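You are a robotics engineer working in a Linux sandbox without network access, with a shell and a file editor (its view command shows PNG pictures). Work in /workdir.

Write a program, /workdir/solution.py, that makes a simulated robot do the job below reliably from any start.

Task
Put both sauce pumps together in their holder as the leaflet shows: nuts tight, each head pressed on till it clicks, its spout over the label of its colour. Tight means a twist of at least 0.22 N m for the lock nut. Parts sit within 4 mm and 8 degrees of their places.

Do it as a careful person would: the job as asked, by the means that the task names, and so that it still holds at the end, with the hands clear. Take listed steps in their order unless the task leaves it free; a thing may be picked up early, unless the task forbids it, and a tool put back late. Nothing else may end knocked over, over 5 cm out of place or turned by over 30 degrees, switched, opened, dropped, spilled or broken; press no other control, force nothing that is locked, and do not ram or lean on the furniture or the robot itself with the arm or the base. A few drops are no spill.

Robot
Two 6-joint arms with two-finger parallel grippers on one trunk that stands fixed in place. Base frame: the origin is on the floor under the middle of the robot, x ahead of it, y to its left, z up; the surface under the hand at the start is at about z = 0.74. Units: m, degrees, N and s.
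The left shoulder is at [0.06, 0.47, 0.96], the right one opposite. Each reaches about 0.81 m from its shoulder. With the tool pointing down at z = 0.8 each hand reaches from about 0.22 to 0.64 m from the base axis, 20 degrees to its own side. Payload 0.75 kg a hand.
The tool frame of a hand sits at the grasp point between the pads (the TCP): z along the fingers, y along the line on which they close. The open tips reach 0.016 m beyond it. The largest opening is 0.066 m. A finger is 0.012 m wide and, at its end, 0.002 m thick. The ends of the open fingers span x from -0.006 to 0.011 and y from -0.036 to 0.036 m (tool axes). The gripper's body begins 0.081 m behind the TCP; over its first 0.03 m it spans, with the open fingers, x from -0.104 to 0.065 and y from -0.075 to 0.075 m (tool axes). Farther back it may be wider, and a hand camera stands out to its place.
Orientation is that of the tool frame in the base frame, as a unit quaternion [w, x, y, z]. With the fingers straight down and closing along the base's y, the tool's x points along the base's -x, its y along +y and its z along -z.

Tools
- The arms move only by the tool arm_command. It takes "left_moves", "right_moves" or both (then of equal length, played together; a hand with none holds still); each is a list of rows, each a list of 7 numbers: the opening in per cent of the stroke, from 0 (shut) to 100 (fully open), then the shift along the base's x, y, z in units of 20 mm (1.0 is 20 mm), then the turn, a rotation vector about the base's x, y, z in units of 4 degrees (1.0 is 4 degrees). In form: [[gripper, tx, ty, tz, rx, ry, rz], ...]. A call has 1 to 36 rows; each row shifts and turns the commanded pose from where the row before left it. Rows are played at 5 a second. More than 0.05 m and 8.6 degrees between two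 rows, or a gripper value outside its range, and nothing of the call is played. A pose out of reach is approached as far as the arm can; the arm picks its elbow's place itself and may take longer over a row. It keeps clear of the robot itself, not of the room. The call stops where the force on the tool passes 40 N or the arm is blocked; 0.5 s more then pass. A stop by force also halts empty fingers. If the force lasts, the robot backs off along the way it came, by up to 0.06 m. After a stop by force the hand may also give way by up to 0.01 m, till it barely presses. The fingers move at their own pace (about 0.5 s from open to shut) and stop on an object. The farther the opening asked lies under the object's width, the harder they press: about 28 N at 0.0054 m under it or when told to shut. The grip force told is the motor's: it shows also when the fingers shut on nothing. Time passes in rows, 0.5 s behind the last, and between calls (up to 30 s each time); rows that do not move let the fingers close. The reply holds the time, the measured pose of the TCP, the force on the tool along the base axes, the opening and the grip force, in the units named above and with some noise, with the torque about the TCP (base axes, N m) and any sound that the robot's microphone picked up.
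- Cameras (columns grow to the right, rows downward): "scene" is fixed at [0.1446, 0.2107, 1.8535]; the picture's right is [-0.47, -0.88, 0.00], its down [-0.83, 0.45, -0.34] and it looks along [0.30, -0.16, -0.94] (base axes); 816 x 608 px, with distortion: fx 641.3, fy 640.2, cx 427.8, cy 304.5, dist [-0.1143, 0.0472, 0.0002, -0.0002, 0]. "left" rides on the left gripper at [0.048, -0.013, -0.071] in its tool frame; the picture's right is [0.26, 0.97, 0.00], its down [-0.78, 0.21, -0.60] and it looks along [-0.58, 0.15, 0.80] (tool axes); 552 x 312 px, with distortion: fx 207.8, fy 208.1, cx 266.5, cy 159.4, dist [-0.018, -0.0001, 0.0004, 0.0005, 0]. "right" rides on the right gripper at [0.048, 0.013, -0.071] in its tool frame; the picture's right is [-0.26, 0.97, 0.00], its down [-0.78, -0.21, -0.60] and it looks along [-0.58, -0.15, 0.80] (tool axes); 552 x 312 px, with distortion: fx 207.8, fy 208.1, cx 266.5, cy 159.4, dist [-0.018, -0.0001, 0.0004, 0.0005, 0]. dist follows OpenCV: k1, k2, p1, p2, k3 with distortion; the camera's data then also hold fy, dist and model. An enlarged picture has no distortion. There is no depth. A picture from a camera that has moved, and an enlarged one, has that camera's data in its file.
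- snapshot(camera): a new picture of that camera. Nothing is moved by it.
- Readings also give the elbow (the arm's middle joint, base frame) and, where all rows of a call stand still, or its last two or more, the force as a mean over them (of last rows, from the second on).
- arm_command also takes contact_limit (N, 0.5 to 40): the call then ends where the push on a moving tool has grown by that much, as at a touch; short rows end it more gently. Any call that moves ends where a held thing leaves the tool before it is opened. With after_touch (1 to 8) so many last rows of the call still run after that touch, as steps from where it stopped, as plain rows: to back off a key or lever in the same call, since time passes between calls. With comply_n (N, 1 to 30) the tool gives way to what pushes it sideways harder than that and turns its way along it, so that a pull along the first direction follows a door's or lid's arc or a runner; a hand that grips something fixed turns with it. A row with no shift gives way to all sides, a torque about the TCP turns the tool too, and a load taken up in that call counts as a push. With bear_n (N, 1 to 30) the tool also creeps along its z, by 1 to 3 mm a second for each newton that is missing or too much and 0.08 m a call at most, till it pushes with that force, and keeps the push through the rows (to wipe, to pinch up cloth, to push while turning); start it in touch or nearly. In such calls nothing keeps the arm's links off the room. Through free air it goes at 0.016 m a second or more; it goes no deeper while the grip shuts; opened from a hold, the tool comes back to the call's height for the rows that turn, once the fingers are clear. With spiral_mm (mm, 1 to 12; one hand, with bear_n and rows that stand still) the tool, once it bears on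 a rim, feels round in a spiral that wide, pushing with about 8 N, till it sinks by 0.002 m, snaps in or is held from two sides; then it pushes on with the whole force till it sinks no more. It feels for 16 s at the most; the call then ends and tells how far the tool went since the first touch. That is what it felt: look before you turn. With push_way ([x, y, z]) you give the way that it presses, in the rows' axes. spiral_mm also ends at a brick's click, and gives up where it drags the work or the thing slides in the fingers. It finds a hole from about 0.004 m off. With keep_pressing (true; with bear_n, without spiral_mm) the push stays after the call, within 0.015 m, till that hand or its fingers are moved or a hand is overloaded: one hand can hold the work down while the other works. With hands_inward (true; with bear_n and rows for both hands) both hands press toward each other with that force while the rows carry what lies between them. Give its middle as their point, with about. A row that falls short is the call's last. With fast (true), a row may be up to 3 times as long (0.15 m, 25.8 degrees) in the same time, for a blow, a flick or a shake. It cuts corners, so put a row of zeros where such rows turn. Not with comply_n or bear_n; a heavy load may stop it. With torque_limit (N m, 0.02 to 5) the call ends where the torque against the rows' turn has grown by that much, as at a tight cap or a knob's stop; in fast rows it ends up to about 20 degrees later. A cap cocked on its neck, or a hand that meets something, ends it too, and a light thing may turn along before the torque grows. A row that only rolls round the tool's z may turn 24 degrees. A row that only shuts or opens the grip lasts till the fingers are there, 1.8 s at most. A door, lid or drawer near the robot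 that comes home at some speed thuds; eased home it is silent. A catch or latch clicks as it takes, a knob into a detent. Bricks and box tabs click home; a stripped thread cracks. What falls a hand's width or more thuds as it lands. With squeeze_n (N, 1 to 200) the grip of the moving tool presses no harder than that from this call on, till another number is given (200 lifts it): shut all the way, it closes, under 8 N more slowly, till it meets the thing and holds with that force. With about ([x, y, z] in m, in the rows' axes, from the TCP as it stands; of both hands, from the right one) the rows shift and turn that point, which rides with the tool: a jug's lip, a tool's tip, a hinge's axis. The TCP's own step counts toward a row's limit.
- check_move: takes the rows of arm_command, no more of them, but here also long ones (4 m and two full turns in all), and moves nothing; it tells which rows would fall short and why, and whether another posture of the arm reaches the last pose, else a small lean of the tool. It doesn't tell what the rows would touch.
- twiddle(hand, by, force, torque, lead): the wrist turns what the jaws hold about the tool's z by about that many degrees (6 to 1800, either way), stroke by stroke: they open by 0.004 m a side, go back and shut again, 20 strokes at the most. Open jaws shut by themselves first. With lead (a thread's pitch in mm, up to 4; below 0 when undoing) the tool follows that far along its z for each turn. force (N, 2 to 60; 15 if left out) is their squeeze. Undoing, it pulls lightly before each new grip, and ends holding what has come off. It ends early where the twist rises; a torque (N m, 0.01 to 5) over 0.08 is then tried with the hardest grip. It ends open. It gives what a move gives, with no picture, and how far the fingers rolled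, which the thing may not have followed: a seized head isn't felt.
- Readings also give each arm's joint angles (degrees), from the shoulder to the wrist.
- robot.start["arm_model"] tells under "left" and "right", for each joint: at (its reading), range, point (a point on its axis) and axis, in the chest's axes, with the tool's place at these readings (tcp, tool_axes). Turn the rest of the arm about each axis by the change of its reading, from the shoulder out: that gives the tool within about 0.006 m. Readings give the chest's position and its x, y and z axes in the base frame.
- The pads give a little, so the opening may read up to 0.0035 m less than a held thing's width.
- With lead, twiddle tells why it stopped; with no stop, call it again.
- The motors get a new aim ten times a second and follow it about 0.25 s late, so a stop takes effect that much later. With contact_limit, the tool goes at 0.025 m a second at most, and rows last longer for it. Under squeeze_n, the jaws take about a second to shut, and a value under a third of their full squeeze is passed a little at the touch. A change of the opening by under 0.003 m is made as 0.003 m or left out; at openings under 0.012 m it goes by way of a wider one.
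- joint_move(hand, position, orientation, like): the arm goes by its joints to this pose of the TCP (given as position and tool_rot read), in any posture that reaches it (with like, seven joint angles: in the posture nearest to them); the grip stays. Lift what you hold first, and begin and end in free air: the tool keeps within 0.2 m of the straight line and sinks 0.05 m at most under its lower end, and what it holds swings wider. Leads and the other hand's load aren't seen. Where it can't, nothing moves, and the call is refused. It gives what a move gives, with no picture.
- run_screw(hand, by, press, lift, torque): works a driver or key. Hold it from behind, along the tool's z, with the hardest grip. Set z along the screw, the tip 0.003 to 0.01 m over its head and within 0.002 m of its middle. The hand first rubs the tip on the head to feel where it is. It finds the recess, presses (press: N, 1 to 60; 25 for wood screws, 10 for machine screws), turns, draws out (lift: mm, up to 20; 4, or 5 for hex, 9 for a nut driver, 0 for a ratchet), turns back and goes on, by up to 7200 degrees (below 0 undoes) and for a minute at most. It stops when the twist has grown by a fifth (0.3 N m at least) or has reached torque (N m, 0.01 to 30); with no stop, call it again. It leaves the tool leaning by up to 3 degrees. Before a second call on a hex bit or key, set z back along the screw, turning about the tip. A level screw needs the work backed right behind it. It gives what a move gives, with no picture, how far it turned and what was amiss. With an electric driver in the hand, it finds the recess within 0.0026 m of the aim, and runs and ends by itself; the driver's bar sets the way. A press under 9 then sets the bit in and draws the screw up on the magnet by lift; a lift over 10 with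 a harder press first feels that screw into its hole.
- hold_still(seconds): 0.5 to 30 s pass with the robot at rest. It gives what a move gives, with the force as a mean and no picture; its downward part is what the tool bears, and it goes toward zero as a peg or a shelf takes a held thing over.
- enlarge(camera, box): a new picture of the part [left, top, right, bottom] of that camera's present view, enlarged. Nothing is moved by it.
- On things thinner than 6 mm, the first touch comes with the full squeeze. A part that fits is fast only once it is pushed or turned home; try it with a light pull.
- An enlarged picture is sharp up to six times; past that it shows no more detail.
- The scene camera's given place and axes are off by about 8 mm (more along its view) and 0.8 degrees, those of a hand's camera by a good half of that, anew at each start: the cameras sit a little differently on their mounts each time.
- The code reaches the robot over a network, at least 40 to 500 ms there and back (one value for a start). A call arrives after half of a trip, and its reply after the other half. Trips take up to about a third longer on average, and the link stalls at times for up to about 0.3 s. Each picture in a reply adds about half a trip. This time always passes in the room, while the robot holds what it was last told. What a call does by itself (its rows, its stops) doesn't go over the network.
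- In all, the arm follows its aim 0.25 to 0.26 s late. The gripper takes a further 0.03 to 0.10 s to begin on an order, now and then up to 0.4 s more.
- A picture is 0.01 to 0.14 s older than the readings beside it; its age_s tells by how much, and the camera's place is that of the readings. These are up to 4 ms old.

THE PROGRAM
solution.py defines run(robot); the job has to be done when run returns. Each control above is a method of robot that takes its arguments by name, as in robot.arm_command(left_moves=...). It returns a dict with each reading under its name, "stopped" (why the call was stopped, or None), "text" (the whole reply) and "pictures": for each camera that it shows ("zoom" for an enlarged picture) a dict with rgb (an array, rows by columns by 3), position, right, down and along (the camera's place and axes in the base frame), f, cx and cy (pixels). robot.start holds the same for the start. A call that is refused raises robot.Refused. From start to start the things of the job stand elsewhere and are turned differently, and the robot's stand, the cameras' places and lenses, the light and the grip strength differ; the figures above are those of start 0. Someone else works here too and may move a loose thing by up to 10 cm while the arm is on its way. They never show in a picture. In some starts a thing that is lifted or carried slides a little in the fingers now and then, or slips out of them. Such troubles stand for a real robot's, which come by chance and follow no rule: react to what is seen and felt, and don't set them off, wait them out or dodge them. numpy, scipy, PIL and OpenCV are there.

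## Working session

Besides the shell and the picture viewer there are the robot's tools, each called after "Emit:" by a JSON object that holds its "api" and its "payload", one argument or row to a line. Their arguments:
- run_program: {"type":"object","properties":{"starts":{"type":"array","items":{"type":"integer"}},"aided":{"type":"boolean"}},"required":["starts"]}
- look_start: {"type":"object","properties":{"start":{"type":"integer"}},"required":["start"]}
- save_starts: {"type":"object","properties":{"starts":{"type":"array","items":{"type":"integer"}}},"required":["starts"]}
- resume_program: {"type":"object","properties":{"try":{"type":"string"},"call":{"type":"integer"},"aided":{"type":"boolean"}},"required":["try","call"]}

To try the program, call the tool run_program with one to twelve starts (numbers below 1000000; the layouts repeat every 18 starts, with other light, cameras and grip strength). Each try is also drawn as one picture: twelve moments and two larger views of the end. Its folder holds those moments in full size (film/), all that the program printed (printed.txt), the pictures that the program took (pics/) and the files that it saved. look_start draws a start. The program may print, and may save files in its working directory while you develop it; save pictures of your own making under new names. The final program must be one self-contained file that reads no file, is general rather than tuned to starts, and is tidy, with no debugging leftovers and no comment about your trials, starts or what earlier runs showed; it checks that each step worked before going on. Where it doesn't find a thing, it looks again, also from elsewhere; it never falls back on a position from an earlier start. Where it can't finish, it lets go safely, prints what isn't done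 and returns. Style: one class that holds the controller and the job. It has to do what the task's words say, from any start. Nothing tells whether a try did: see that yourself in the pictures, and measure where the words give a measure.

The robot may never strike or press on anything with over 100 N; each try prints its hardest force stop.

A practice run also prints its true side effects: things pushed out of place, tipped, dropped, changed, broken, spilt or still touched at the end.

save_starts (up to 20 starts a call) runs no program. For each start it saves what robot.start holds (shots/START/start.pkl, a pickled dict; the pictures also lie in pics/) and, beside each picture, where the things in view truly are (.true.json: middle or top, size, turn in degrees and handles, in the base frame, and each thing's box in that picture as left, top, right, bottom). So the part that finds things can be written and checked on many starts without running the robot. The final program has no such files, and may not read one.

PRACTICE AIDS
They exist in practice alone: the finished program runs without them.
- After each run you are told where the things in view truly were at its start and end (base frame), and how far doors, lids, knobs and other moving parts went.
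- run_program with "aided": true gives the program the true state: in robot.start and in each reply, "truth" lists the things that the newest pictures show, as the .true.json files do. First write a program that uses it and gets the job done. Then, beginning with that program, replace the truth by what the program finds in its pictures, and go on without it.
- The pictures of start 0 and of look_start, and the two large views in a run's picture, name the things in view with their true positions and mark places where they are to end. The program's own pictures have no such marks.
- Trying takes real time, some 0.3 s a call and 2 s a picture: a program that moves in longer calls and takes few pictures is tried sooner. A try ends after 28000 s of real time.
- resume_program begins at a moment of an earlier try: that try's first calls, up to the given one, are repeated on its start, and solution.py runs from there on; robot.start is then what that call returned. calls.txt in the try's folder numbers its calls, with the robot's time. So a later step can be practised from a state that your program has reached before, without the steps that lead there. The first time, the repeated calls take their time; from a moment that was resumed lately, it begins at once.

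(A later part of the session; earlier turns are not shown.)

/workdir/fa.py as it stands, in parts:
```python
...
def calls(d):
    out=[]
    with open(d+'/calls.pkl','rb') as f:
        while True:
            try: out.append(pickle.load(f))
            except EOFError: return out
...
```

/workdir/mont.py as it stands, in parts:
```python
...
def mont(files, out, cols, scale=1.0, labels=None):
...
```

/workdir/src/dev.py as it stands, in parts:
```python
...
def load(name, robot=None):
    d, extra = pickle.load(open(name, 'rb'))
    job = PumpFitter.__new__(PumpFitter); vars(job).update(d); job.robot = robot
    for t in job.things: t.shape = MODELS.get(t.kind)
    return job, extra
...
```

Emit:
{"api": "run_program", "payload": {
  "starts": [7201,7203,7210,7211,7212,7216,9002,9005,9007,9009,9014,9015],
  "aided": false
}}

```text
start 7201: the program ran to its end; ended at 1781 s after 787 calls; force stops 0; side effects: none; picture: runs/036_start7201/film.png
truly, at the start (base frame, m): sauce pump holder middle [0.525, 0.066, 0.787], turned 73.0 degrees; square sauce jar middle [0.548, 0.48, 0.8], turned -87.0 degrees; jar cover middle [0.44, 0.45, 0.76], turned 6.0 degrees; pump barrel middle [0.585, -0.141, 0.808], turned -90.0 degrees; pump plunger middle [0.602, -0.401, 0.79], turned -100.0 degrees; return spring middle [0.51, -0.141, 0.775], turned -90.0 degrees; valve ball middle [0.44, -0.141, 0.753], turned -90.0 degrees; portion collar middle [0.365, -0.141, 0.752], turned -90.0 degrees; square sauce jar middle [0.556, 0.344, 0.8], turned -87.0 degrees; jar cover middle [0.406, 0.336, 0.76], turned -87.0 degrees; pump barrel middle [0.585, -0.206, 0.808], turned -90.0 degrees; pump plunger middle [0.566, -0.301, 0.795], turned 142.0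 degrees; return spring middle [0.51, -0.206, 0.775], turned -90.0 degrees; valve ball middle [0.44, -0.206, 0.753], turned -90.0 degrees; portion collar middle [0.365, -0.206, 0.752], turned -90.0 degrees; lock nut middle [0.5, -0.263, 0.757], turned -90.0 degrees
truly, at the end (base frame, m): sauce pump holder middle [0.533, 0.051, 0.787], turned 84.0 degrees; square sauce jar middle [0.501, -0.006, 0.807], turned -97.0 degrees; jar cover middle [0.501, -0.007, 0.868], turned -9.0 degrees; pump barrel middle [0.501, -0.006, 0.831], turned -64.0 degrees; pump plunger middle [0.501, -0.006, 0.906], turned 40.0 degrees; valve ball middle [0.501, -0.006, 0.779], turned -53.0 degrees; portion collar middle [0.512, 0.113, 0.906], turned -117.0 degrees; square sauce jar middle [0.512, 0.113, 0.807], turned -97.0 degrees; jar cover middle [0.512, 0.113, 0.868], turned -99.0 degrees; pump plunger middle [0.512, 0.113, 0.906], turned -50.0 degrees; valve ball middle [0.512, 0.113, 0.779], turned -44.0 degrees; portion collar middle [0.501, -0.006, 0.906], turned -86.0 degrees; lock nut middle [0.501, -0.007, 0.886], turned -68.0 degrees; red pump head middle [0.537, -0.01, 0.956], turned 84.0 degrees; lock nut middle [0.512, 0.113, 0.886], turned -91.0 degrees; yellow pump head middle [0.547, 0.11, 0.957], turned 84.0 degrees
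The nut of the yellow pump is tight; it bore a twist of 0.55 N m.
The nut of the red pump is tight; it bore a twist of 0.59 N m.
Both pumps are put together.

start 7203: the program ran to its end; ended at 1950 s after 782 calls; force stops 0; side effects: none; picture: runs/036_start7203/film.png
truly, at the start (base frame, m): sauce pump holder middle [0.444, 0.054, 0.787], turned 24.0 degrees; square sauce jar middle [0.578, 0.434, 0.8], turned -176.0 degrees; jar cover middle [0.36, 0.476, 0.76], turned 109.0 degrees; pump barrel middle [0.585, -0.141, 0.808], turned -90.0 degrees; pump plunger middle [0.596, -0.426, 0.79], turned -125.0 degrees; return spring middle [0.51, -0.141, 0.775], turned -90.0 degrees; valve ball middle [0.44, -0.141, 0.753], turned -90.0 degrees; portion collar middle [0.365, -0.141, 0.752], turned -90.0 degrees; square sauce jar middle [0.547, 0.324, 0.8], turned -88.0 degrees; jar cover middle [0.377, 0.324, 0.76], turned 94.0 degrees; pump barrel middle [0.585, -0.206, 0.808], turned -90.0 degrees; pump plunger middle [0.585, -0.341, 0.795], turned -90.0 degrees; return spring middle [0.51, -0.206, 0.775], turned -90.0 degrees; valve ball middle [0.44, -0.206, 0.753], turned -90.0 degrees; portion collar middle [0.365, -0.206, 0.752], turned -90.0 degrees; lock nut middle [0.5, -0.263, 0.757], turned -90.0 degrees
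truly, at the end (base frame, m): sauce pump holder middle [0.416, 0.051, 0.787], turned 26.0 degrees; square sauce jar middle [0.458, 0.1, 0.807], turned 114.0 degrees; jar cover middle [0.351, 0.048, 0.868], turned 23.0 degrees; pump barrel middle [0.351, 0.048, 0.831], turned -71.0 degrees; pump plunger middle [0.351, 0.047, 0.906], turned -68.0 degrees; valve ball middle [0.351, 0.048, 0.779], turned 29.0 degrees; portion collar middle [0.459, 0.1, 0.906], turned -123.0 degrees; square sauce jar middle [0.351, 0.048, 0.807], turned -156.0 degrees; jar cover middle [0.458, 0.101, 0.868], turned 112.0 degrees; pump barrel middle [0.458, 0.1, 0.831], turned -88.0 degrees; pump plunger middle [0.459, 0.101, 0.906], turned 26.0 degrees; return spring middle [0.352, 0.047, 0.826], turned -69.0 degrees; valve ball middle [0.458, 0.1, 0.779], turned -87.0 degrees; portion collar middle [0.351, 0.048, 0.906], turned -95.0 degrees; lock nut middle [0.351, 0.048, 0.886], turned -83.0 degrees; red pump head middle [0.367, 0.015, 0.956], turned 24.0 degrees
Setting in the jar: the jar caught on the holder.
Setting in the jar: the jar caught on the holder.
Setting in the plunger: the plunger is not where it was.
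The nut of the yellow pump is tight; it bore a twist of 0.47 N m.
The nut of the red pump is tight; it bore a twist of 0.38 N m.
Both pumps are put together.

start 7210: the program ran to its end; ended at 1771 s after 792 calls; force stops 0; side effects: none; picture: runs/036_start7210/film.png
truly, at the start (base frame, m): sauce pump holder middle [0.476, 0.02, 0.787], turned 97.0 degrees; square sauce jar middle [0.505, 0.425, 0.8], turned -48.0 degrees; jar cover middle [0.365, 0.421, 0.76], turned -84.0 degrees; pump barrel middle [0.535, -0.191, 0.808], turned -90.0 degrees; pump plunger middle [0.572, -0.33, 0.795], turned 150.0 degrees; return spring middle [0.46, -0.191, 0.775], turned -90.0 degrees; valve ball middle [0.39, -0.191, 0.753], turned -90.0 degrees; portion collar middle [0.315, -0.191, 0.752], turned -90.0 degrees; square sauce jar middle [0.528, 0.3, 0.8], turned -84.0 degrees; jar cover middle [0.379, 0.285, 0.76], turned -84.0 degrees; pump barrel middle [0.535, -0.256, 0.808], turned -90.0 degrees; pump plunger middle [0.54, -0.452, 0.79], turned -81.0 degrees; return spring middle [0.46, -0.256, 0.775], turned -90.0 degrees; valve ball middle [0.39, -0.256, 0.753], turned -90.0 degrees; portion collar middle [0.315, -0.256, 0.752], turned -90.0 degrees; lock nut middle [0.45, -0.313, 0.757], turned -90.0 degrees
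truly, at the end (base frame, m): sauce pump holder middle [0.476, 0.02, 0.787], turned 97.0 degrees; square sauce jar middle [0.442, 0.076, 0.807], turned -84.0 degrees; jar cover middle [0.442, 0.076, 0.868], turned -86.0 degrees; pump plunger middle [0.441, 0.076, 0.906], turned 118.0 degrees; return spring middle [0.441, 0.075, 0.826], turned -98.0 degrees; valve ball middle [0.456, -0.044, 0.779], turned -8.0 degrees; portion collar middle [0.442, 0.076, 0.906], turned -23.0 degrees; square sauce jar middle [0.457, -0.043, 0.807], turned -174.0 degrees; jar cover middle [0.456, -0.044, 0.868], turned -86.0 degrees; pump plunger middle [0.457, -0.044, 0.906], turned 67.0 degrees; return spring middle [0.457, -0.044, 0.826], turned -81.0 degrees; valve ball middle [0.441, 0.076, 0.779], turned -79.0 degrees; portion collar middle [0.456, -0.044, 0.906], turned -121.0 degrees; lock nut middle [0.456, -0.044, 0.886], turned -105.0 degrees; red pump head middle [0.492, -0.04, 0.956], turned 96.0 degrees; lock nut middle [0.442, 0.076, 0.886], turned -124.0 degrees
Setting in the plunger: the plunger is not where it was.
The nut of the yellow pump is tight; it bore a twist of 0.46 N m.
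The nut of the red pump is tight; it bore a twist of 0.51 N m.
Both pumps are put together.

start 7211: the program ran to its end; ended at 2150 s after 866 calls; force stops 0; side effects: none; picture: runs/036_start7211/film.png
truly, at the start (base frame, m): sauce pump holder middle [0.502, 0.069, 0.787], turned -88.0 degrees; square sauce jar middle [0.506, 0.494, 0.8], turned 54.0 degrees; jar cover middle [0.376, 0.458, 0.76], turned -94.0 degrees; pump barrel middle [0.585, -0.141, 0.808], turned -90.0 degrees; pump plunger middle [0.556, -0.284, 0.795], turned 41.0 degrees; return spring middle [0.51, -0.141, 0.775], turned -90.0 degrees; valve ball middle [0.44, -0.141, 0.753], turned -90.0 degrees; portion collar middle [0.365, -0.141, 0.752], turned -90.0 degrees; square sauce jar middle [0.585, 0.35, 0.8], turned -133.0 degrees; jar cover middle [0.42, 0.341, 0.76], turned -85.0 degrees; pump barrel middle [0.585, -0.206, 0.808], turned -90.0 degrees; pump plunger middle [0.611, -0.415, 0.79], turned -63.0 degrees; return spring middle [0.51, -0.206, 0.775], turned -90.0 degrees; valve ball middle [0.44, -0.206, 0.753], turned -90.0 degrees; portion collar middle [0.365, -0.206, 0.752], turned -90.0 degrees; lock nut middle [0.5, -0.263, 0.757], turned -90.0 degrees
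truly, at the end (base frame, m): sauce pump holder middle [0.506, 0.062, 0.787], turned -106.0 degrees; square sauce jar middle [0.547, 0.113, 0.807], turned 73.0 degrees; jar cover middle [0.547, 0.113, 0.868], turned 162.0 degrees; pump barrel middle [0.515, -0.003, 0.831], turned -77.0 degrees; pump plunger middle [0.547, 0.112, 0.906], turned 8.0 degrees; valve ball middle [0.515, -0.003, 0.779], turned -75.0 degrees; portion collar middle [0.547, 0.112, 0.906], turned -103.0 degrees; square sauce jar middle [0.515, -0.003, 0.807], turned 163.0 degrees; jar cover middle [0.514, -0.003, 0.868], turned -108.0 degrees; pump barrel middle [0.547, 0.112, 0.831], turned -94.0 degrees; pump plunger middle [0.515, -0.003, 0.906], turned 86.0 degrees; valve ball middle [0.547, 0.112, 0.779], turned -79.0 degrees; portion collar middle [0.515, -0.002, 0.906], turned -115.0 degrees; lock nut middle [0.514, -0.003, 0.886], turned -74.0 degrees; red pump head middle [0.513, 0.12, 0.957], turned -103.0 degrees; lock nut middle [0.547, 0.113, 0.886], turned -103.0 degrees
The nut of the red pump is tight; it bore a twist of 0.51 N m.
The nut of the yellow pump is tight; it bore a twist of 0.59 N m.
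Both pumps are put together.

start 7212: the program ran to its end; ended at 1662 s after 748 calls; force stops 0; side effects: none; picture: runs/036_start7212/film.png
truly, at the start (base frame, m): sauce pump holder middle [0.483, 0.066, 0.787], turned 24.0 degrees; square sauce jar middle [0.54, 0.449, 0.8], turned -85.0 degrees; jar cover middle [0.391, 0.434, 0.76], turned -85.0 degrees; pump barrel middle [0.535, -0.141, 0.808], turned -90.0 degrees; pump plunger middle [0.52, -0.315, 0.795], turned 79.0 degrees; return spring middle [0.46, -0.141, 0.775], turned -90.0 degrees; valve ball middle [0.39, -0.141, 0.753], turned -90.0 degrees; portion collar middle [0.315, -0.141, 0.752], turned -90.0 degrees; square sauce jar middle [0.57, 0.344, 0.8], turned 1.0 degrees; jar cover middle [0.404, 0.299, 0.76], turned -85.0 degrees; pump barrel middle [0.535, -0.206, 0.808], turned -90.0 degrees; pump plunger middle [0.561, -0.368, 0.795], turned 163.0 degrees; return spring middle [0.46, -0.206, 0.775], turned -90.0 degrees; valve ball middle [0.39, -0.206, 0.753], turned -90.0 degrees; portion collar middle [0.315, -0.206, 0.752], turned -90.0 degrees; lock nut middle [0.45, -0.263, 0.757], turned -90.0 degrees
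truly, at the end (base frame, m): sauce pump holder middle [0.489, 0.077, 0.787], turned 34.0 degrees; square sauce jar middle [0.522, 0.132, 0.807], turned -146.0 degrees; jar cover middle [0.423, 0.065, 0.868], turned -149.0 degrees; pump plunger middle [0.522, 0.132, 0.906], turned -180.0 degrees; return spring middle [0.521, 0.131, 0.826], turned -45.0 degrees; valve ball middle [0.424, 0.065, 0.779], turned -41.0 degrees; portion collar middle [0.521, 0.132, 0.906], turned -130.0 degrees; square sauce jar middle [0.424, 0.065, 0.807], turned -58.0 degrees; jar cover middle [0.522, 0.132, 0.868], turned -57.0 degrees; pump plunger middle [0.424, 0.066, 0.906], turned -153.0 degrees; return spring middle [0.424, 0.065, 0.826], turned -48.0 degrees; valve ball middle [0.521, 0.132, 0.779], turned -92.0 degrees; portion collar middle [0.424, 0.065, 0.906], turned -78.0 degrees; lock nut middle [0.522, 0.132, 0.886], turned -3.0 degrees; red pump head middle [0.443, 0.036, 0.957], turned 33.0 degrees; lock nut middle [0.423, 0.065, 0.886], turned -28.0 degrees
The nut of the yellow pump is tight; it bore a twist of 0.51 N m.
The nut of the red pump is tight; it bore a twist of 0.52 N m.
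Both pumps are put together.

start 7216: the program ran to its end; ended at 1797 s after 761 calls; force stops 0; side effects: none; picture: runs/036_start7216/film.png
truly, at the start (base frame, m): sauce pump holder middle [0.38, 0.01, 0.787], turned -26.0 degrees; square sauce jar middle [0.527, 0.421, 0.8], turned -98.0 degrees; jar cover middle [0.384, 0.437, 0.76], turned -10.0 degrees; pump barrel middle [0.535, -0.191, 0.808], turned -90.0 degrees; pump plunger middle [0.574, -0.468, 0.79], turned 83.0 degrees; return spring middle [0.46, -0.191, 0.775], turned -90.0 degrees; valve ball middle [0.39, -0.191, 0.753], turned -90.0 degrees; portion collar middle [0.315, -0.191, 0.752], turned -90.0 degrees; square sauce jar middle [0.474, 0.272, 0.8], turned -117.0 degrees; jar cover middle [0.323, 0.297, 0.76], turned -6.0 degrees; pump barrel middle [0.535, -0.256, 0.808], turned -90.0 degrees; pump plunger middle [0.535, -0.391, 0.795], turned -90.0 degrees; return spring middle [0.46, -0.256, 0.775], turned -90.0 degrees; valve ball middle [0.39, -0.256, 0.753], turned -90.0 degrees; portion collar middle [0.315, -0.256, 0.752], turned -90.0 degrees; lock nut middle [0.45, -0.313, 0.757], turned -90.0 degrees
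truly, at the end (base frame, m): sauce pump holder middle [0.38, 0.01, 0.787], turned -26.0 degrees; square sauce jar middle [0.338, 0.06, 0.807], turned -117.0 degrees; jar cover middle [0.445, 0.008, 0.868], turned -29.0 degrees; pump plunger middle [0.446, 0.007, 0.906], turned 9.0 degrees; return spring middle [0.339, 0.059, 0.826], turned -68.0 degrees; valve ball middle [0.338, 0.06, 0.779], turned -50.0 degrees; portion collar middle [0.445, 0.008, 0.906], turned -108.0 degrees; square sauce jar middle [0.446, 0.008, 0.807], turned -117.0 degrees; jar cover middle [0.338, 0.06, 0.868], turned -29.0 degrees; return spring middle [0.445, 0.007, 0.826], turned -105.0 degrees; valve ball middle [0.445, 0.007, 0.779], turned -18.0 degrees; portion collar middle [0.338, 0.06, 0.906], turned -106.0 degrees; lock nut middle [0.338, 0.06, 0.886], turned -90.0 degrees; red pump head middle [0.322, 0.029, 0.956], turned -28.0 degrees; lock nut middle [0.445, 0.008, 0.886], turned -91.0 degrees; yellow pump head middle [0.43, -0.024, 0.957], turned -26.0 degrees
Setting in the jar: the jar caught on the holder.
Setting in the cover: the cover slipped out of the fingers.
The nut of the yellow pump is tight; it bore a twist of 0.54 N m.
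The nut of the red pump is tight; it bore a twist of 0.37 N m.
Both pumps are put together.

start 9002: the program ran to its end; ended at 1530 s after 696 calls; force stops 0; side effects: none; picture: runs/036_start9002/film.png
truly, at the start (base frame, m): sauce pump holder middle [0.395, -0.002, 0.787], turned -6.0 degrees; square sauce jar middle [0.53, 0.386, 0.8], turned -99.0 degrees; jar cover middle [0.363, 0.398, 0.76], turned -101.0 degrees; pump barrel middle [0.519, -0.193, 0.808], turned -88.0 degrees; pump plunger middle [0.55, -0.362, 0.795], turned -166.0 degrees; return spring middle [0.444, -0.196, 0.775], turned -88.0 degrees; valve ball middle [0.374, -0.198, 0.753], turned -88.0 degrees; portion collar middle [0.299, -0.201, 0.752], turned -88.0 degrees; square sauce jar middle [0.51, 0.252, 0.8], turned -99.0 degrees; jar cover middle [0.361, 0.274, 0.76], turned -99.0 degrees; pump barrel middle [0.521, -0.258, 0.808], turned -88.0 degrees; pump plunger middle [0.543, -0.42, 0.795], turned -32.0 degrees; return spring middle [0.446, -0.261, 0.775], turned -88.0 degrees; valve ball middle [0.376, -0.263, 0.753], turned -88.0 degrees; portion collar middle [0.301, -0.266, 0.752], turned -88.0 degrees; lock nut middle [0.438, -0.318, 0.757], turned -88.0 degrees
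truly, at the end (base frame, m): sauce pump holder middle [0.396, -0.002, 0.787], turned -6.0 degrees; square sauce jar middle [0.459, 0.018, 0.807], turned -98.0 degrees; jar cover middle [0.459, 0.018, 0.868], turned -100.0 degrees; pump barrel middle [0.34, 0.032, 0.831], turned -57.0 degrees; pump plunger middle [0.459, 0.018, 0.906], turned -110.0 degrees; return spring middle [0.459, 0.018, 0.826], turned -104.0 degrees; valve ball middle [0.459, 0.018, 0.779], turned -38.0 degrees; portion collar middle [0.459, 0.018, 0.906], turned -46.0 degrees; square sauce jar middle [0.339, 0.031, 0.807], turned 172.0 degrees; jar cover middle [0.339, 0.031, 0.868], turned -99.0 degrees; pump barrel middle [0.459, 0.018, 0.831], turned -71.0 degrees; pump plunger middle [0.34, 0.032, 0.906], turned 21.0 degrees; return spring middle [0.34, 0.031, 0.826], turned -71.0 degrees; valve ball middle [0.34, 0.032, 0.779], turned -63.0 degrees; portion collar middle [0.34, 0.032, 0.906], turned -24.0 degrees; lock nut middle [0.339, 0.031, 0.886], turned -90.0 degrees
The nut of the yellow pump is tight; it bore a twist of 0.45 N m.
The nut of the red pump is tight; it bore a twist of 0.54 N m.
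Both pumps are put together.

start 9005: the program ran to its end; ended at 1630 s after 727 calls; force stops 0; side effects: none; picture: runs/036_start9005/film.png
truly, at the start (base frame, m): sauce pump holder middle [0.452, 0.016, 0.787], turned -90.0 degrees; square sauce jar middle [0.467, 0.401, 0.8], turned -90.0 degrees; jar cover middle [0.34, 0.431, 0.76], turned -29.0 degrees; pump barrel middle [0.535, -0.188, 0.808], turned -89.0 degrees; pump plunger middle [0.521, -0.36, 0.795], turned -27.0 degrees; return spring middle [0.46, -0.19, 0.775], turned -89.0 degrees; valve ball middle [0.39, -0.191, 0.753], turned -89.0 degrees; portion collar middle [0.315, -0.193, 0.752], turned -89.0 degrees; square sauce jar middle [0.511, 0.29, 0.8], turned -90.0 degrees; jar cover middle [0.361, 0.29, 0.76], turned -90.0 degrees; pump barrel middle [0.537, -0.253, 0.808], turned -89.0 degrees; pump plunger middle [0.498, -0.486, 0.79], turned 132.0 degrees; return spring middle [0.462, -0.255, 0.775], turned -89.0 degrees; valve ball middle [0.392, -0.256, 0.753], turned -89.0 degrees; portion collar middle [0.317, -0.258, 0.752], turned -89.0 degrees; lock nut middle [0.453, -0.312, 0.757], turned -89.0 degrees
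truly, at the end (base frame, m): sauce pump holder middle [0.452, 0.016, 0.787], turned -90.0 degrees; square sauce jar middle [0.478, 0.076, 0.807], turned -92.0 degrees; jar cover middle [0.478, 0.076, 0.868], turned -3.0 degrees; pump barrel middle [0.478, -0.044, 0.831], turned -74.0 degrees; pump plunger middle [0.478, 0.076, 0.906], turned 38.0 degrees; return spring middle [0.478, 0.076, 0.826], turned -37.0 degrees; valve ball middle [0.478, -0.044, 0.779], turned -32.0 degrees; portion collar middle [0.478, 0.076, 0.906], turned -152.0 degrees; square sauce jar middle [0.478, -0.044, 0.807], turned 178.0 degrees; jar cover middle [0.478, -0.044, 0.868], turned -94.0 degrees; pump plunger middle [0.478, -0.044, 0.906], turned -171.0 degrees; return spring middle [0.478, -0.044, 0.826], turned -90.0 degrees; valve ball middle [0.478, 0.076, 0.779], turned -66.0 degrees; portion collar middle [0.478, -0.044, 0.906], turned -42.0 degrees; lock nut middle [0.478, -0.044, 0.886], turned -100.0 degrees; red pump head middle [0.344, -0.367, 0.76], turned 75.0 degrees
Setting in the jar: the jar is not where it was.
The nut of the red pump is tight; it bore a twist of 0.51 N m.
The nut of the yellow pump is tight; it bore a twist of 0.44 N m.
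Setting in the red head: the red head slipped out of the fingers.
Setting in the red head: the red head is not where it was.
Setting in the red head: the red head is not where it was.
Setting in the red head: the red head is not where it was.
Setting in the red head: the red head is not where it was.
Setting in the red head: the red head is not where it was.
Stopped because the red head is not where it was. Not done: head of the red pump, head of the yellow pump.

start 9007: the program ran to its end; ended at 1928 s after 767 calls; force stops 0; side effects: none; picture: runs/036_start9007/film.png
truly, at the start (base frame, m): sauce pump holder middle [0.389, -0.001, 0.787], turned -165.0 degrees; square sauce jar middle [0.501, 0.383, 0.8], turned -93.0 degrees; jar cover middle [0.378, 0.379, 0.76], turned -161.0 degrees; pump barrel middle [0.535, -0.191, 0.808], turned -90.0 degrees; pump plunger middle [0.535, -0.326, 0.795], turned -90.0 degrees; return spring middle [0.46, -0.191, 0.775], turned -90.0 degrees; valve ball middle [0.39, -0.191, 0.753], turned -90.0 degrees; portion collar middle [0.315, -0.191, 0.752], turned -90.0 degrees; square sauce jar middle [0.515, 0.244, 0.8], turned 35.0 degrees; jar cover middle [0.345, 0.254, 0.76], turned -93.0 degrees; pump barrel middle [0.535, -0.256, 0.808], turned -90.0 degrees; pump plunger middle [0.558, -0.473, 0.79], turned -131.0 degrees; return spring middle [0.46, -0.256, 0.775], turned -90.0 degrees; valve ball middle [0.39, -0.256, 0.753], turned -90.0 degrees; portion collar middle [0.315, -0.256, 0.752], turned -90.0 degrees; lock nut middle [0.45, -0.313, 0.757], turned -90.0 degrees
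truly, at the end (base frame, m): sauce pump holder middle [0.389, -0.001, 0.787], turned -165.0 degrees; square sauce jar middle [0.454, -0.012, 0.807], turned -167.0 degrees; jar cover middle [0.454, -0.012, 0.868], turned -169.0 degrees; pump barrel middle [0.338, -0.042, 0.831], turned -69.0 degrees; pump plunger middle [0.338, -0.043, 0.906], turned 176.0 degrees; return spring middle [0.339, -0.043, 0.826], turned -76.0 degrees; valve ball middle [0.338, -0.042, 0.779], turned -64.0 degrees; portion collar middle [0.454, -0.011, 0.906], turned -116.0 degrees; square sauce jar middle [0.338, -0.042, 0.807], turned 13.0 degrees; jar cover middle [0.338, -0.042, 0.868], turned -79.0 degrees; return spring middle [0.454, -0.012, 0.826], turned -105.0 degrees; valve ball middle [0.454, -0.011, 0.779], turned -21.0 degrees; portion collar middle [0.338, -0.042, 0.906], turned -27.0 degrees; lock nut middle [0.338, -0.042, 0.886], turned -93.0 degrees; red pump head middle [0.445, 0.022, 0.957], turned -165.0 degrees; lock nut middle [0.454, -0.012, 0.886], turned -98.0 degrees
Setting in the cover: the cover caught on the jar.
The nut of the red pump is tight; it bore a twist of 0.47 N m.
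The nut of the yellow pump is tight; it bore a twist of 0.41 N m.
Both pumps are put together.

start 9009: the program ran to its end; ended at 1690 s after 742 calls; force stops 0; side effects: none; picture: runs/036_start9009/film.png
truly, at the start (base frame, m): sauce pump holder middle [0.391, 0.008, 0.787], turned -101.0 degrees; square sauce jar middle [0.578, 0.407, 0.8], turned -16.0 degrees; jar cover middle [0.396, 0.384, 0.76], turned 179.0 degrees; pump barrel middle [0.535, -0.191, 0.808], turned -90.0 degrees; pump plunger middle [0.57, -0.402, 0.795], turned 145.0 degrees; return spring middle [0.46, -0.191, 0.775], turned -90.0 degrees; valve ball middle [0.39, -0.191, 0.753], turned -90.0 degrees; portion collar middle [0.315, -0.191, 0.752], turned -90.0 degrees; square sauce jar middle [0.554, 0.271, 0.8], turned -89.0 degrees; jar cover middle [0.404, 0.267, 0.76], turned -89.0 degrees; pump barrel middle [0.535, -0.256, 0.808], turned -90.0 degrees; pump plunger middle [0.528, -0.472, 0.79], turned -105.0 degrees; return spring middle [0.46, -0.256, 0.775], turned -90.0 degrees; valve ball middle [0.39, -0.256, 0.753], turned -90.0 degrees; portion collar middle [0.315, -0.256, 0.752], turned -90.0 degrees; lock nut middle [0.45, -0.313, 0.757], turned -90.0 degrees
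truly, at the end (base frame, m): sauce pump holder middle [0.391, 0.008, 0.787], turned -101.0 degrees; square sauce jar middle [0.405, -0.056, 0.807], turned -103.0 degrees; jar cover middle [0.429, 0.062, 0.868], turned 166.0 degrees; pump plunger middle [0.428, 0.062, 0.906], turned 133.0 degrees; return spring middle [0.429, 0.062, 0.826], turned -81.0 degrees; valve ball middle [0.405, -0.056, 0.779], turned -33.0 degrees; portion collar middle [0.428, 0.062, 0.906], turned -35.0 degrees; square sauce jar middle [0.429, 0.062, 0.807], turned -103.0 degrees; jar cover middle [0.405, -0.056, 0.868], turned -105.0 degrees; pump plunger middle [0.405, -0.056, 0.906], turned -74.0 degrees; return spring middle [0.405, -0.057, 0.826], turned -90.0 degrees; valve ball middle [0.429, 0.062, 0.779], turned -57.0 degrees; portion collar middle [0.405, -0.056, 0.906], turned -123.0 degrees; lock nut middle [0.405, -0.056, 0.886], turned -106.0 degrees; red pump head middle [0.394, 0.07, 0.957], turned -103.0 degrees; lock nut middle [0.429, 0.062, 0.886], turned -102.0 degrees
Setting in the jar: the jar is not where it was.
Setting in the spring: the spring caught on the barrel.
Setting in the plunger: the plunger is not where it was.
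The nut of the red pump is tight; it bore a twist of 0.57 N m.
The nut of the yellow pump is tight; it bore a twist of 0.46 N m.
Both pumps are put together.

start 9014: the program ran to its end; ended at 1715 s after 757 calls; force stops 0; side effects: none; picture: runs/036_start9014/film.png
truly, at the start (base frame, m): sauce pump holder middle [0.438, 0.016, 0.787], turned 92.0 degrees; square sauce jar middle [0.58, 0.395, 0.8], turned 163.0 degrees; jar cover middle [0.372, 0.436, 0.76], turned -5.0 degrees; pump barrel middle [0.535, -0.191, 0.808], turned -90.0 degrees; pump plunger middle [0.507, -0.462, 0.79], turned -3.0 degrees; return spring middle [0.46, -0.191, 0.775], turned -90.0 degrees; valve ball middle [0.39, -0.191, 0.753], turned -90.0 degrees; portion collar middle [0.315, -0.191, 0.752], turned -90.0 degrees; square sauce jar middle [0.535, 0.266, 0.8], turned -95.0 degrees; jar cover middle [0.386, 0.279, 0.76], turned -95.0 degrees; pump barrel middle [0.535, -0.256, 0.808], turned -90.0 degrees; pump plunger middle [0.565, -0.483, 0.79], turned 123.0 degrees; return spring middle [0.46, -0.256, 0.775], turned -90.0 degrees; valve ball middle [0.39, -0.256, 0.753], turned -90.0 degrees; portion collar middle [0.315, -0.256, 0.752], turned -90.0 degrees; lock nut middle [0.45, -0.313, 0.757], turned -90.0 degrees
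truly, at the end (base frame, m): sauce pump holder middle [0.438, 0.016, 0.787], turned 92.0 degrees; square sauce jar middle [0.414, -0.045, 0.807], turned 90.0 degrees; jar cover middle [0.408, 0.074, 0.868], turned 0.0 degrees; pump barrel middle [0.414, -0.045, 0.831], turned -71.0 degrees; pump plunger middle [0.408, 0.074, 0.906], turned -75.0 degrees; valve ball middle [0.414, -0.045, 0.779], turned -51.0 degrees; portion collar middle [0.408, 0.073, 0.906], turned -109.0 degrees; square sauce jar middle [0.409, 0.074, 0.807], turned -179.0 degrees; jar cover middle [0.414, -0.045, 0.868], turned -91.0 degrees; return spring middle [0.415, -0.045, 0.826], turned -68.0 degrees; valve ball middle [0.408, 0.073, 0.779], turned -109.0 degrees; portion collar middle [0.415, -0.045, 0.906], turned -119.0 degrees; lock nut middle [0.414, -0.045, 0.886], turned -101.0 degrees; red pump head middle [0.45, -0.045, 0.957], turned 90.0 degrees; lock nut middle [0.408, 0.074, 0.886], turned -92.0 degrees; yellow pump head middle [0.443, 0.075, 0.957], turned 92.0 degrees
The nut of the yellow pump is tight; it bore a twist of 0.57 N m.
The nut of the red pump is tight; it bore a twist of 0.48 N m.
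Both pumps are put together.

start 9015: the program ran to its end; ended at 2027 s after 827 calls; force stops 0; side effects: none; picture: runs/036_start9015/film.png
truly, at the start (base frame, m): sauce pump holder middle [0.496, 0.062, 0.787], turned 84.0 degrees; square sauce jar middle [0.55, 0.437, 0.8], turned -90.0 degrees; jar cover middle [0.399, 0.446, 0.76], turned -159.0 degrees; pump barrel middle [0.585, -0.141, 0.808], turned -90.0 degrees; pump plunger middle [0.616, -0.292, 0.795], turned 86.0 degrees; return spring middle [0.51, -0.141, 0.775], turned -90.0 degrees; valve ball middle [0.44, -0.141, 0.753], turned -90.0 degrees; portion collar middle [0.365, -0.141, 0.752], turned -90.0 degrees; square sauce jar middle [0.528, 0.327, 0.8], turned 179.0 degrees; jar cover middle [0.4, 0.301, 0.76], turned -90.0 degrees; pump barrel middle [0.585, -0.206, 0.808], turned -90.0 degrees; pump plunger middle [0.591, -0.421, 0.79], turned 158.0 degrees; return spring middle [0.51, -0.206, 0.775], turned -90.0 degrees; valve ball middle [0.44, -0.206, 0.753], turned -90.0 degrees; portion collar middle [0.365, -0.206, 0.752], turned -90.0 degrees; lock nut middle [0.5, -0.263, 0.757], turned -90.0 degrees
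truly, at the end (base frame, m): sauce pump holder middle [0.506, 0.063, 0.787], turned 66.0 degrees; square sauce jar middle [0.456, 0.019, 0.807], turned -116.0 degrees; jar cover middle [0.505, 0.128, 0.868], turned 153.0 degrees; pump plunger middle [0.505, 0.129, 0.906], turned -147.0 degrees; valve ball middle [0.456, 0.018, 0.779], turned -142.0 degrees; portion collar middle [0.505, 0.129, 0.906], turned -136.0 degrees; square sauce jar middle [0.506, 0.128, 0.807], turned 154.0 degrees; jar cover middle [0.456, 0.019, 0.868], turned -117.0 degrees; pump plunger middle [0.456, 0.018, 0.906], turned -92.0 degrees; return spring middle [0.505, 0.128, 0.826], turned -49.0 degrees; valve ball middle [0.505, 0.129, 0.779], turned -122.0 degrees; portion collar middle [0.455, 0.019, 0.906], turned -116.0 degrees; lock nut middle [0.505, 0.128, 0.886], turned -114.0 degrees; red pump head middle [0.487, 0.003, 0.957], turned 63.0 degrees; lock nut middle [0.456, 0.019, 0.886], turned -106.0 degrees; yellow pump head middle [0.536, 0.113, 0.957], turned 63.0 degrees
Setting in the plunger: the plunger is not where it was.
The nut of the yellow pump is tight; it bore a twist of 0.55 N m.
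The nut of the red pump is tight; it bore a twist of 0.54 N m.
Both pumps are put together.
```

```bash
cd /workdir; ls runs/036_start9005 runs/036_start9005/film; ls runs/036_start9005/pics | tail -5; cat m.sh mont.py
```

```text
runs/036_start9005:
calls.txt
film
film.png
pics
printed.txt
solution.py

runs/036_start9005/film:
00_0s.png
01_39s.png
02_123s.png
03_184s.png
04_260s.png
05_367s.png
06_567s.png
07_786s.png
08_973s.png
09_1142s.png
10_1410s.png
11_1630s.png
775_zoom.png
777_zoom.json
777_zoom.png
780_zoom.json
780_zoom.png
#!/bin/bash
# m.sh run cols scale n n n...
r=$(ls -d /workdir/runs/$1* | head -1); c=$2; s=$3; shift 3
f=""; for n in "$@"; do f="$f $r/o/$(printf %03d $n).jpg"; done
python3 /workdir/mont.py /workdir/v/a.png $c $s $f
import sys, numpy as np
from PIL import Image, ImageDraw
def mont(files, out, cols, scale=1.0, labels=None):
    ims=[Image.open(f).convert('RGB') if isinstance(f,str) else Image.fromarray(f) for f in files]
    ims=[i.resize((int(i.width*scale),int(i.height*scale)),Image.LANCZOS) if scale!=1 else i for i in ims]
    w=max(i.width for i in ims); h=max(i.height for i in ims)
    rows=(len(ims)+cols-1)//cols
    M=Image.new('RGB',(w*cols,h*rows))
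    d=ImageDraw.Draw(M)
    for k,i in enumerate(ims):
        M.paste(i,((k%cols)*w,(k//cols)*h))
        l = labels[k] if labels else (files[k][-32:] if isinstance(files[k],str) else str(k))
        d.text(((k%cols)*w+3,(k//cols)*h+3),l,fill=(255,255,0))
    M.save(out)
if __name__=='__main__':
    mont(sys.argv[4:],sys.argv[1],int(sys.argv[2]),float(sys.argv[3]))
```

View /workdir/runs/036_start9005/film.png

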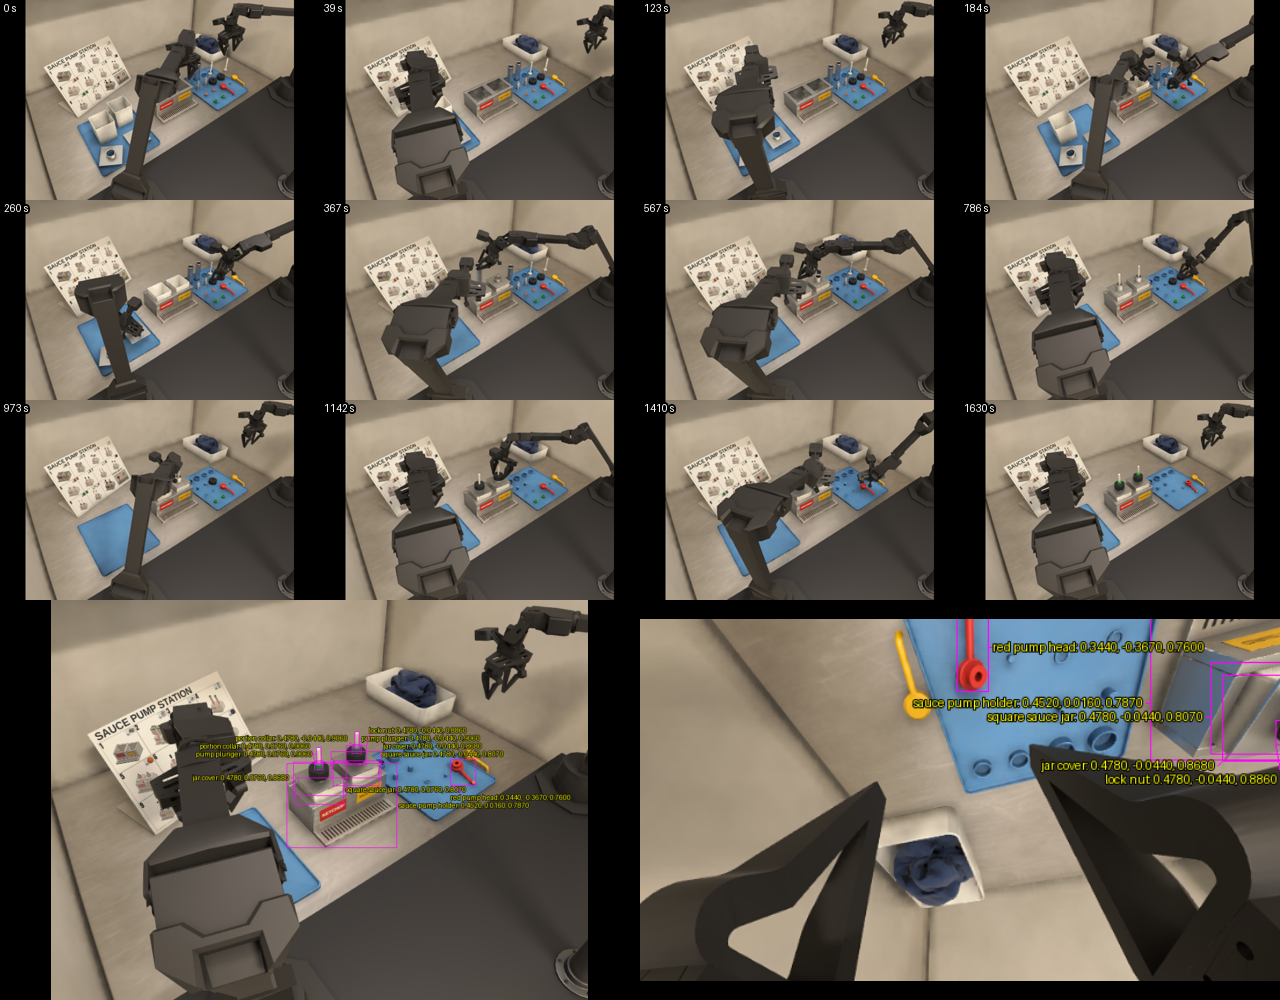

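```bash
cd /workdir; cat > ends.py <<'E'
import sys,glob
from PIL import Image
import numpy as np
from mont import mont
ds=sorted(glob.glob('runs/%s_*'%sys.argv[1]))
fs=[sorted(glob.glob(d+'/film/*.png'))[-1] for d in ds]
ims=[]
for f in fs:
    a=np.array(Image.open(f).convert('RGB')); ims.append(a)
print(ims[0].shape)
mont(ims,'v/a.png',3,float(sys.argv[2]),[d[5:] for d in ds])
E
python3 ends.py 036 0.7
```

```text
(400, 640, 3)
```

View /workdir/v/a.png

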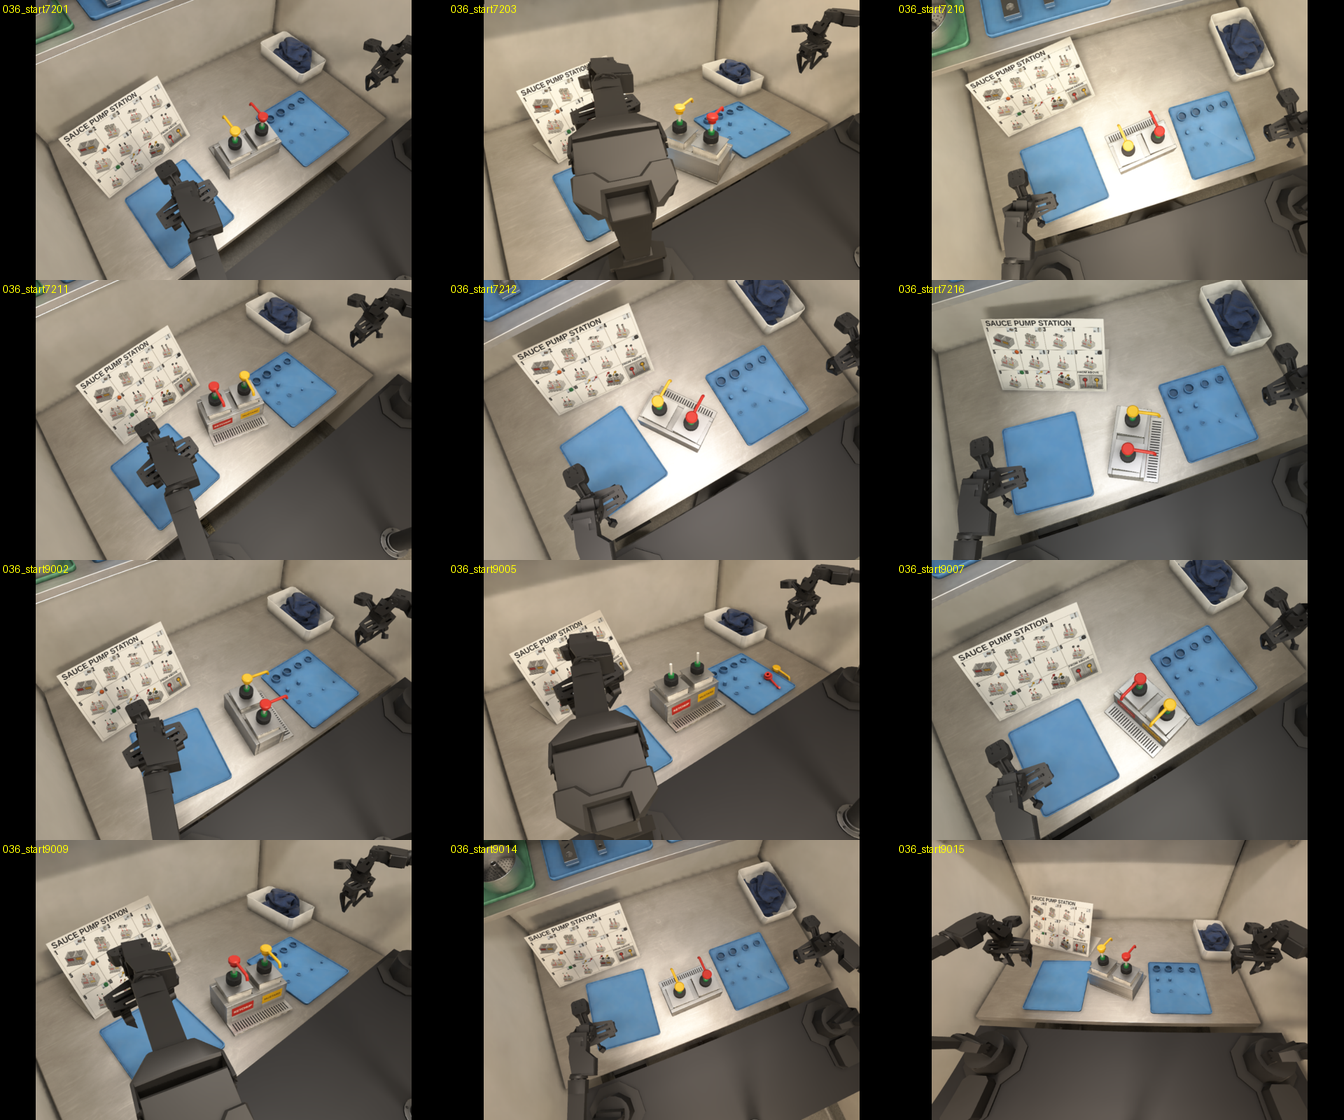

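```bash
cd /workdir; python3 - <<'E'
import glob,os,re
for d in ['runs/036_start9005','runs/036_start7216']:
    L=[l.split() for l in open(d+'/calls.txt')]
    print(d,len(L)); 
    s=''.join('e' if 'enlarge' in l[3] else 'm' for l in L)
    for m in re.finditer('(me){7,}',s): print('  survey at',m.start()+1,L[m.start()][1])
E
cat runs/036_start9005/printed.txt | head -5; sed -n 640,672p runs/036_start9005/calls.txt | tr '\n' ';'; echo; grep -n -B12 -A6 "left the tool" runs/032_start209/log.txt | cut -c1-160
```

```text
runs/036_start9005 727
  survey at 7 10.2
  survey at 24 39.3
  survey at 45 107.5
  survey at 619 1432.0
  survey at 640 1471.0
  survey at 661 1509.3
  survey at 682 1547.8
  survey at 703 1586.7
runs/036_start7216 761
  survey at 7 11.1
  survey at 24 42.2
  survey at 133 292.8
Setting in the jar: the jar is not where it was.
The nut of the red pump is tight; it bore a twist of 0.51 N m.
The nut of the yellow pump is tight; it bore a twist of 0.44 N m.
Setting in the red head: the red head slipped out of the fingers.
Setting in the red head: the red head is not where it was.
640 1471.0 s arm_command;641 1471.1 s enlarge;642 1474.1 s arm_command;643 1474.3 s enlarge;644 1478.7 s arm_command;645 1478.8 s enlarge;646 1481.2 s arm_command;647 1481.4 s enlarge;648 1483.9 s arm_command;649 1484.1 s enlarge;650 1486.7 s arm_command;651 1486.8 s enlarge;652 1489.8 s arm_command;653 1490.0 s enlarge;654 1493.7 s arm_command;655 1493.9 s enlarge;656 1497.9 s arm_command;657 1502.0 s arm_command;658 1502.2 s enlarge;659 1503.7 s arm_command;660 1505.8 s arm_command;661 1509.3 s arm_command;662 1509.4 s enlarge;663 1512.4 s arm_command;664 1512.5 s enlarge;665 1516.9 s arm_command;666 1517.1 s enlarge;667 1519.5 s arm_command;668 1519.6 s enlarge;669 1522.2 s arm_command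;670 1522.3 s enlarge;671 1524.9 s arm_command;672 1525.1 s enlarge;
613-   look 731 r nut none  T[-4 -122 0 y-88 t0 z0.874]
614-   look 731 r red head 0.89 n72 s1.0 [ 1.   0.4 -1.  -0.2 -0.2 -0. ] 
615-  spout error -0.4 
616-== mark head_red call 731 t 1672 07:11:31 cpu 76 rss 266
617-  hold cost 1.8 tilt 30
618-      moved yellow head (0.73, 3.4)
619-   look 733 r yellow head 0.86 n120 s4.2 [ 1.6 -1.6 -0.2  0.6  0.6  0. ] 
620-      colour 0.94
621-   look 735 r yellow head 0.83 n118 s2.0 [-0.1  0.4  0.1  0.2  0.1 -0. ] 
622-      colour 0.94
623-  shut 0.0362 33.3 [-0.49  0.3  -0.62  0.08 -0.12 -0.27]
624-   look 740 r yellow head 0.84 n88 s0.8 [-0.2  0.1  0.6  0.5  0.2  0.3] 
625:STOP 742 stopped in row 9 (right hand): the held thing left the tool; the commanded pose is now the measured one ['heard: thud'] 0.0659 0.0
626-TROUBLE the yellow head slipped out of the fingers
627-yellow head [0.85 0.77 0.89 0.76 0.82] colour 0.97 score 0.83 [ 453.25 -410.08  738.14] False
628-yellow head [0.86 0.77 0.91 0.79 0.85] colour 0.97 score 0.85 [ 451.09 -407.27  740.08] False
629-yellow head [0.85 0.76 0.87 0.78 0.84] colour 0.97 score 0.83 [ 455.42 -413.31  735.91] False
630-yellow head [0.   0.   0.48 0.61] colour 0.53 score 0.27 [ 434.43 -399.73  745.09] True
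631-  hold cost 1.5 tilt 30
```

```bash
cd /workdir; sed -n 606,620p runs/036_start9005/calls.txt | tr '\n' ';'; echo; sed -n 120,134p runs/036_start7216/calls.txt | tr '\n' ';'; echo; ls runs/036_start9005/pics | head -8; python3 - <<'E'
import glob,json
for d in ['runs/036_start9005','runs/036_start7216']:
    L=[l.split() for l in open(d+'/calls.txt')]
    en=[int(l[0]) for l in L if 'enlarge' in l[3]]
    fs=sorted(glob.glob(d+'/pics/*zoom.png'))
    print(len(en),len(fs),fs[:3],fs[-1])
    lo,hi=(606,640) if '9005' in d else (120,152)
    print([(n,f[-12:-9]) for n,f in zip(en,fs) if lo<=n<=hi])
E
python3 - <<'E'
import sys; sys.path.insert(0,'/workdir')
import pickle
f=open('/workdir/runs/032_start209/calls.pkl','rb')
while True:
    try: n,k,kw,r,st=pickle.load(f)
    except EOFError: break
    if 738<=n<=743: print(n,k,st[-4:],r['t'],r['right_position'],r['right_grip_width'],len(kw.get('right_moves',[])))
E
```

```text
606 1401.7 s enlarge;607 1402.1 s enlarge;608 1409.7 s arm_command;609 1409.8 s enlarge;610 1413.0 s arm_command;611 1413.1 s enlarge;612 1416.8 s arm_command;613 1418.3 s arm_command;614 1419.2 s arm_command;615 1421.2 s arm_command;616 1422.7 s arm_command;617 1424.8 s arm_command;618 1428.7 s arm_command;619 1432.0 s arm_command;620 1432.2 s enlarge;
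120 264.9 s enlarge;121 265.5 s enlarge;122 270.6 s arm_command;123 270.9 s enlarge;124 274.1 s arm_command;125 274.3 s enlarge;126 277.9 s arm_command;127 279.4 s arm_command;128 280.4 s arm_command;129 282.1 s arm_command;130 283.6 s arm_command;131 285.8 s arm_command;132 289.4 s arm_command;133 292.8 s arm_command;134 293.0 s enlarge;
000_left.json
000_left.png
000_right.json
000_right.png
000_scene.json
000_scene.png
004_zoom.json
004_zoom.png
229 229 ['runs/036_start9005/pics/004_zoom.png', 'runs/036_start9005/pics/005_zoom.png', 'runs/036_start9005/pics/006_zoom.png'] runs/036_start9005/pics/780_zoom.png
[(606, '662'), (607, '663'), (609, '666'), (611, '668'), (620, '677'), (622, '679'), (624, '681'), (626, '683'), (628, '685'), (630, '687'), (632, '689'), (634, '691'), (637, '694')]
208 208 ['runs/036_start7216/pics/004_zoom.png', 'runs/036_start7216/pics/005_zoom.png', 'runs/036_start7216/pics/006_zoom.png'] runs/036_start7216/pics/816_zoom.png
[(120, '146'), (121, '147'), (123, '150'), (125, '152'), (134, '162'), (136, '164'), (138, '167'), (140, '169'), (142, '171'), (144, '173'), (146, '175'), (148, '178'), (151, '181')]
738 arm_command ['fit_part', 'pick', 'set_grip', 'play'] 1687.6 [0.3687, -0.421, 0.7685] 0.0362 1
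739 arm_command ['rise', 'glide', 'follow', 'play'] 1689.7 [0.37, -0.4214, 0.8036] 0.0362 7
741 arm_command ['travel', 'glide', 'follow', 'play'] 1693.6 [0.3698, -0.4215, 0.8038] 0.0362 0
742 arm_command ['travel', 'glide', 'follow', 'play'] 1696.2 [0.3704, -0.425, 1.0121] 0.0 36
743 arm_command ['fit_part', 'back_off', 'set_grip', 'play'] 1697.6 [0.3703, -0.4251, 1.0123] 0.02 3
```

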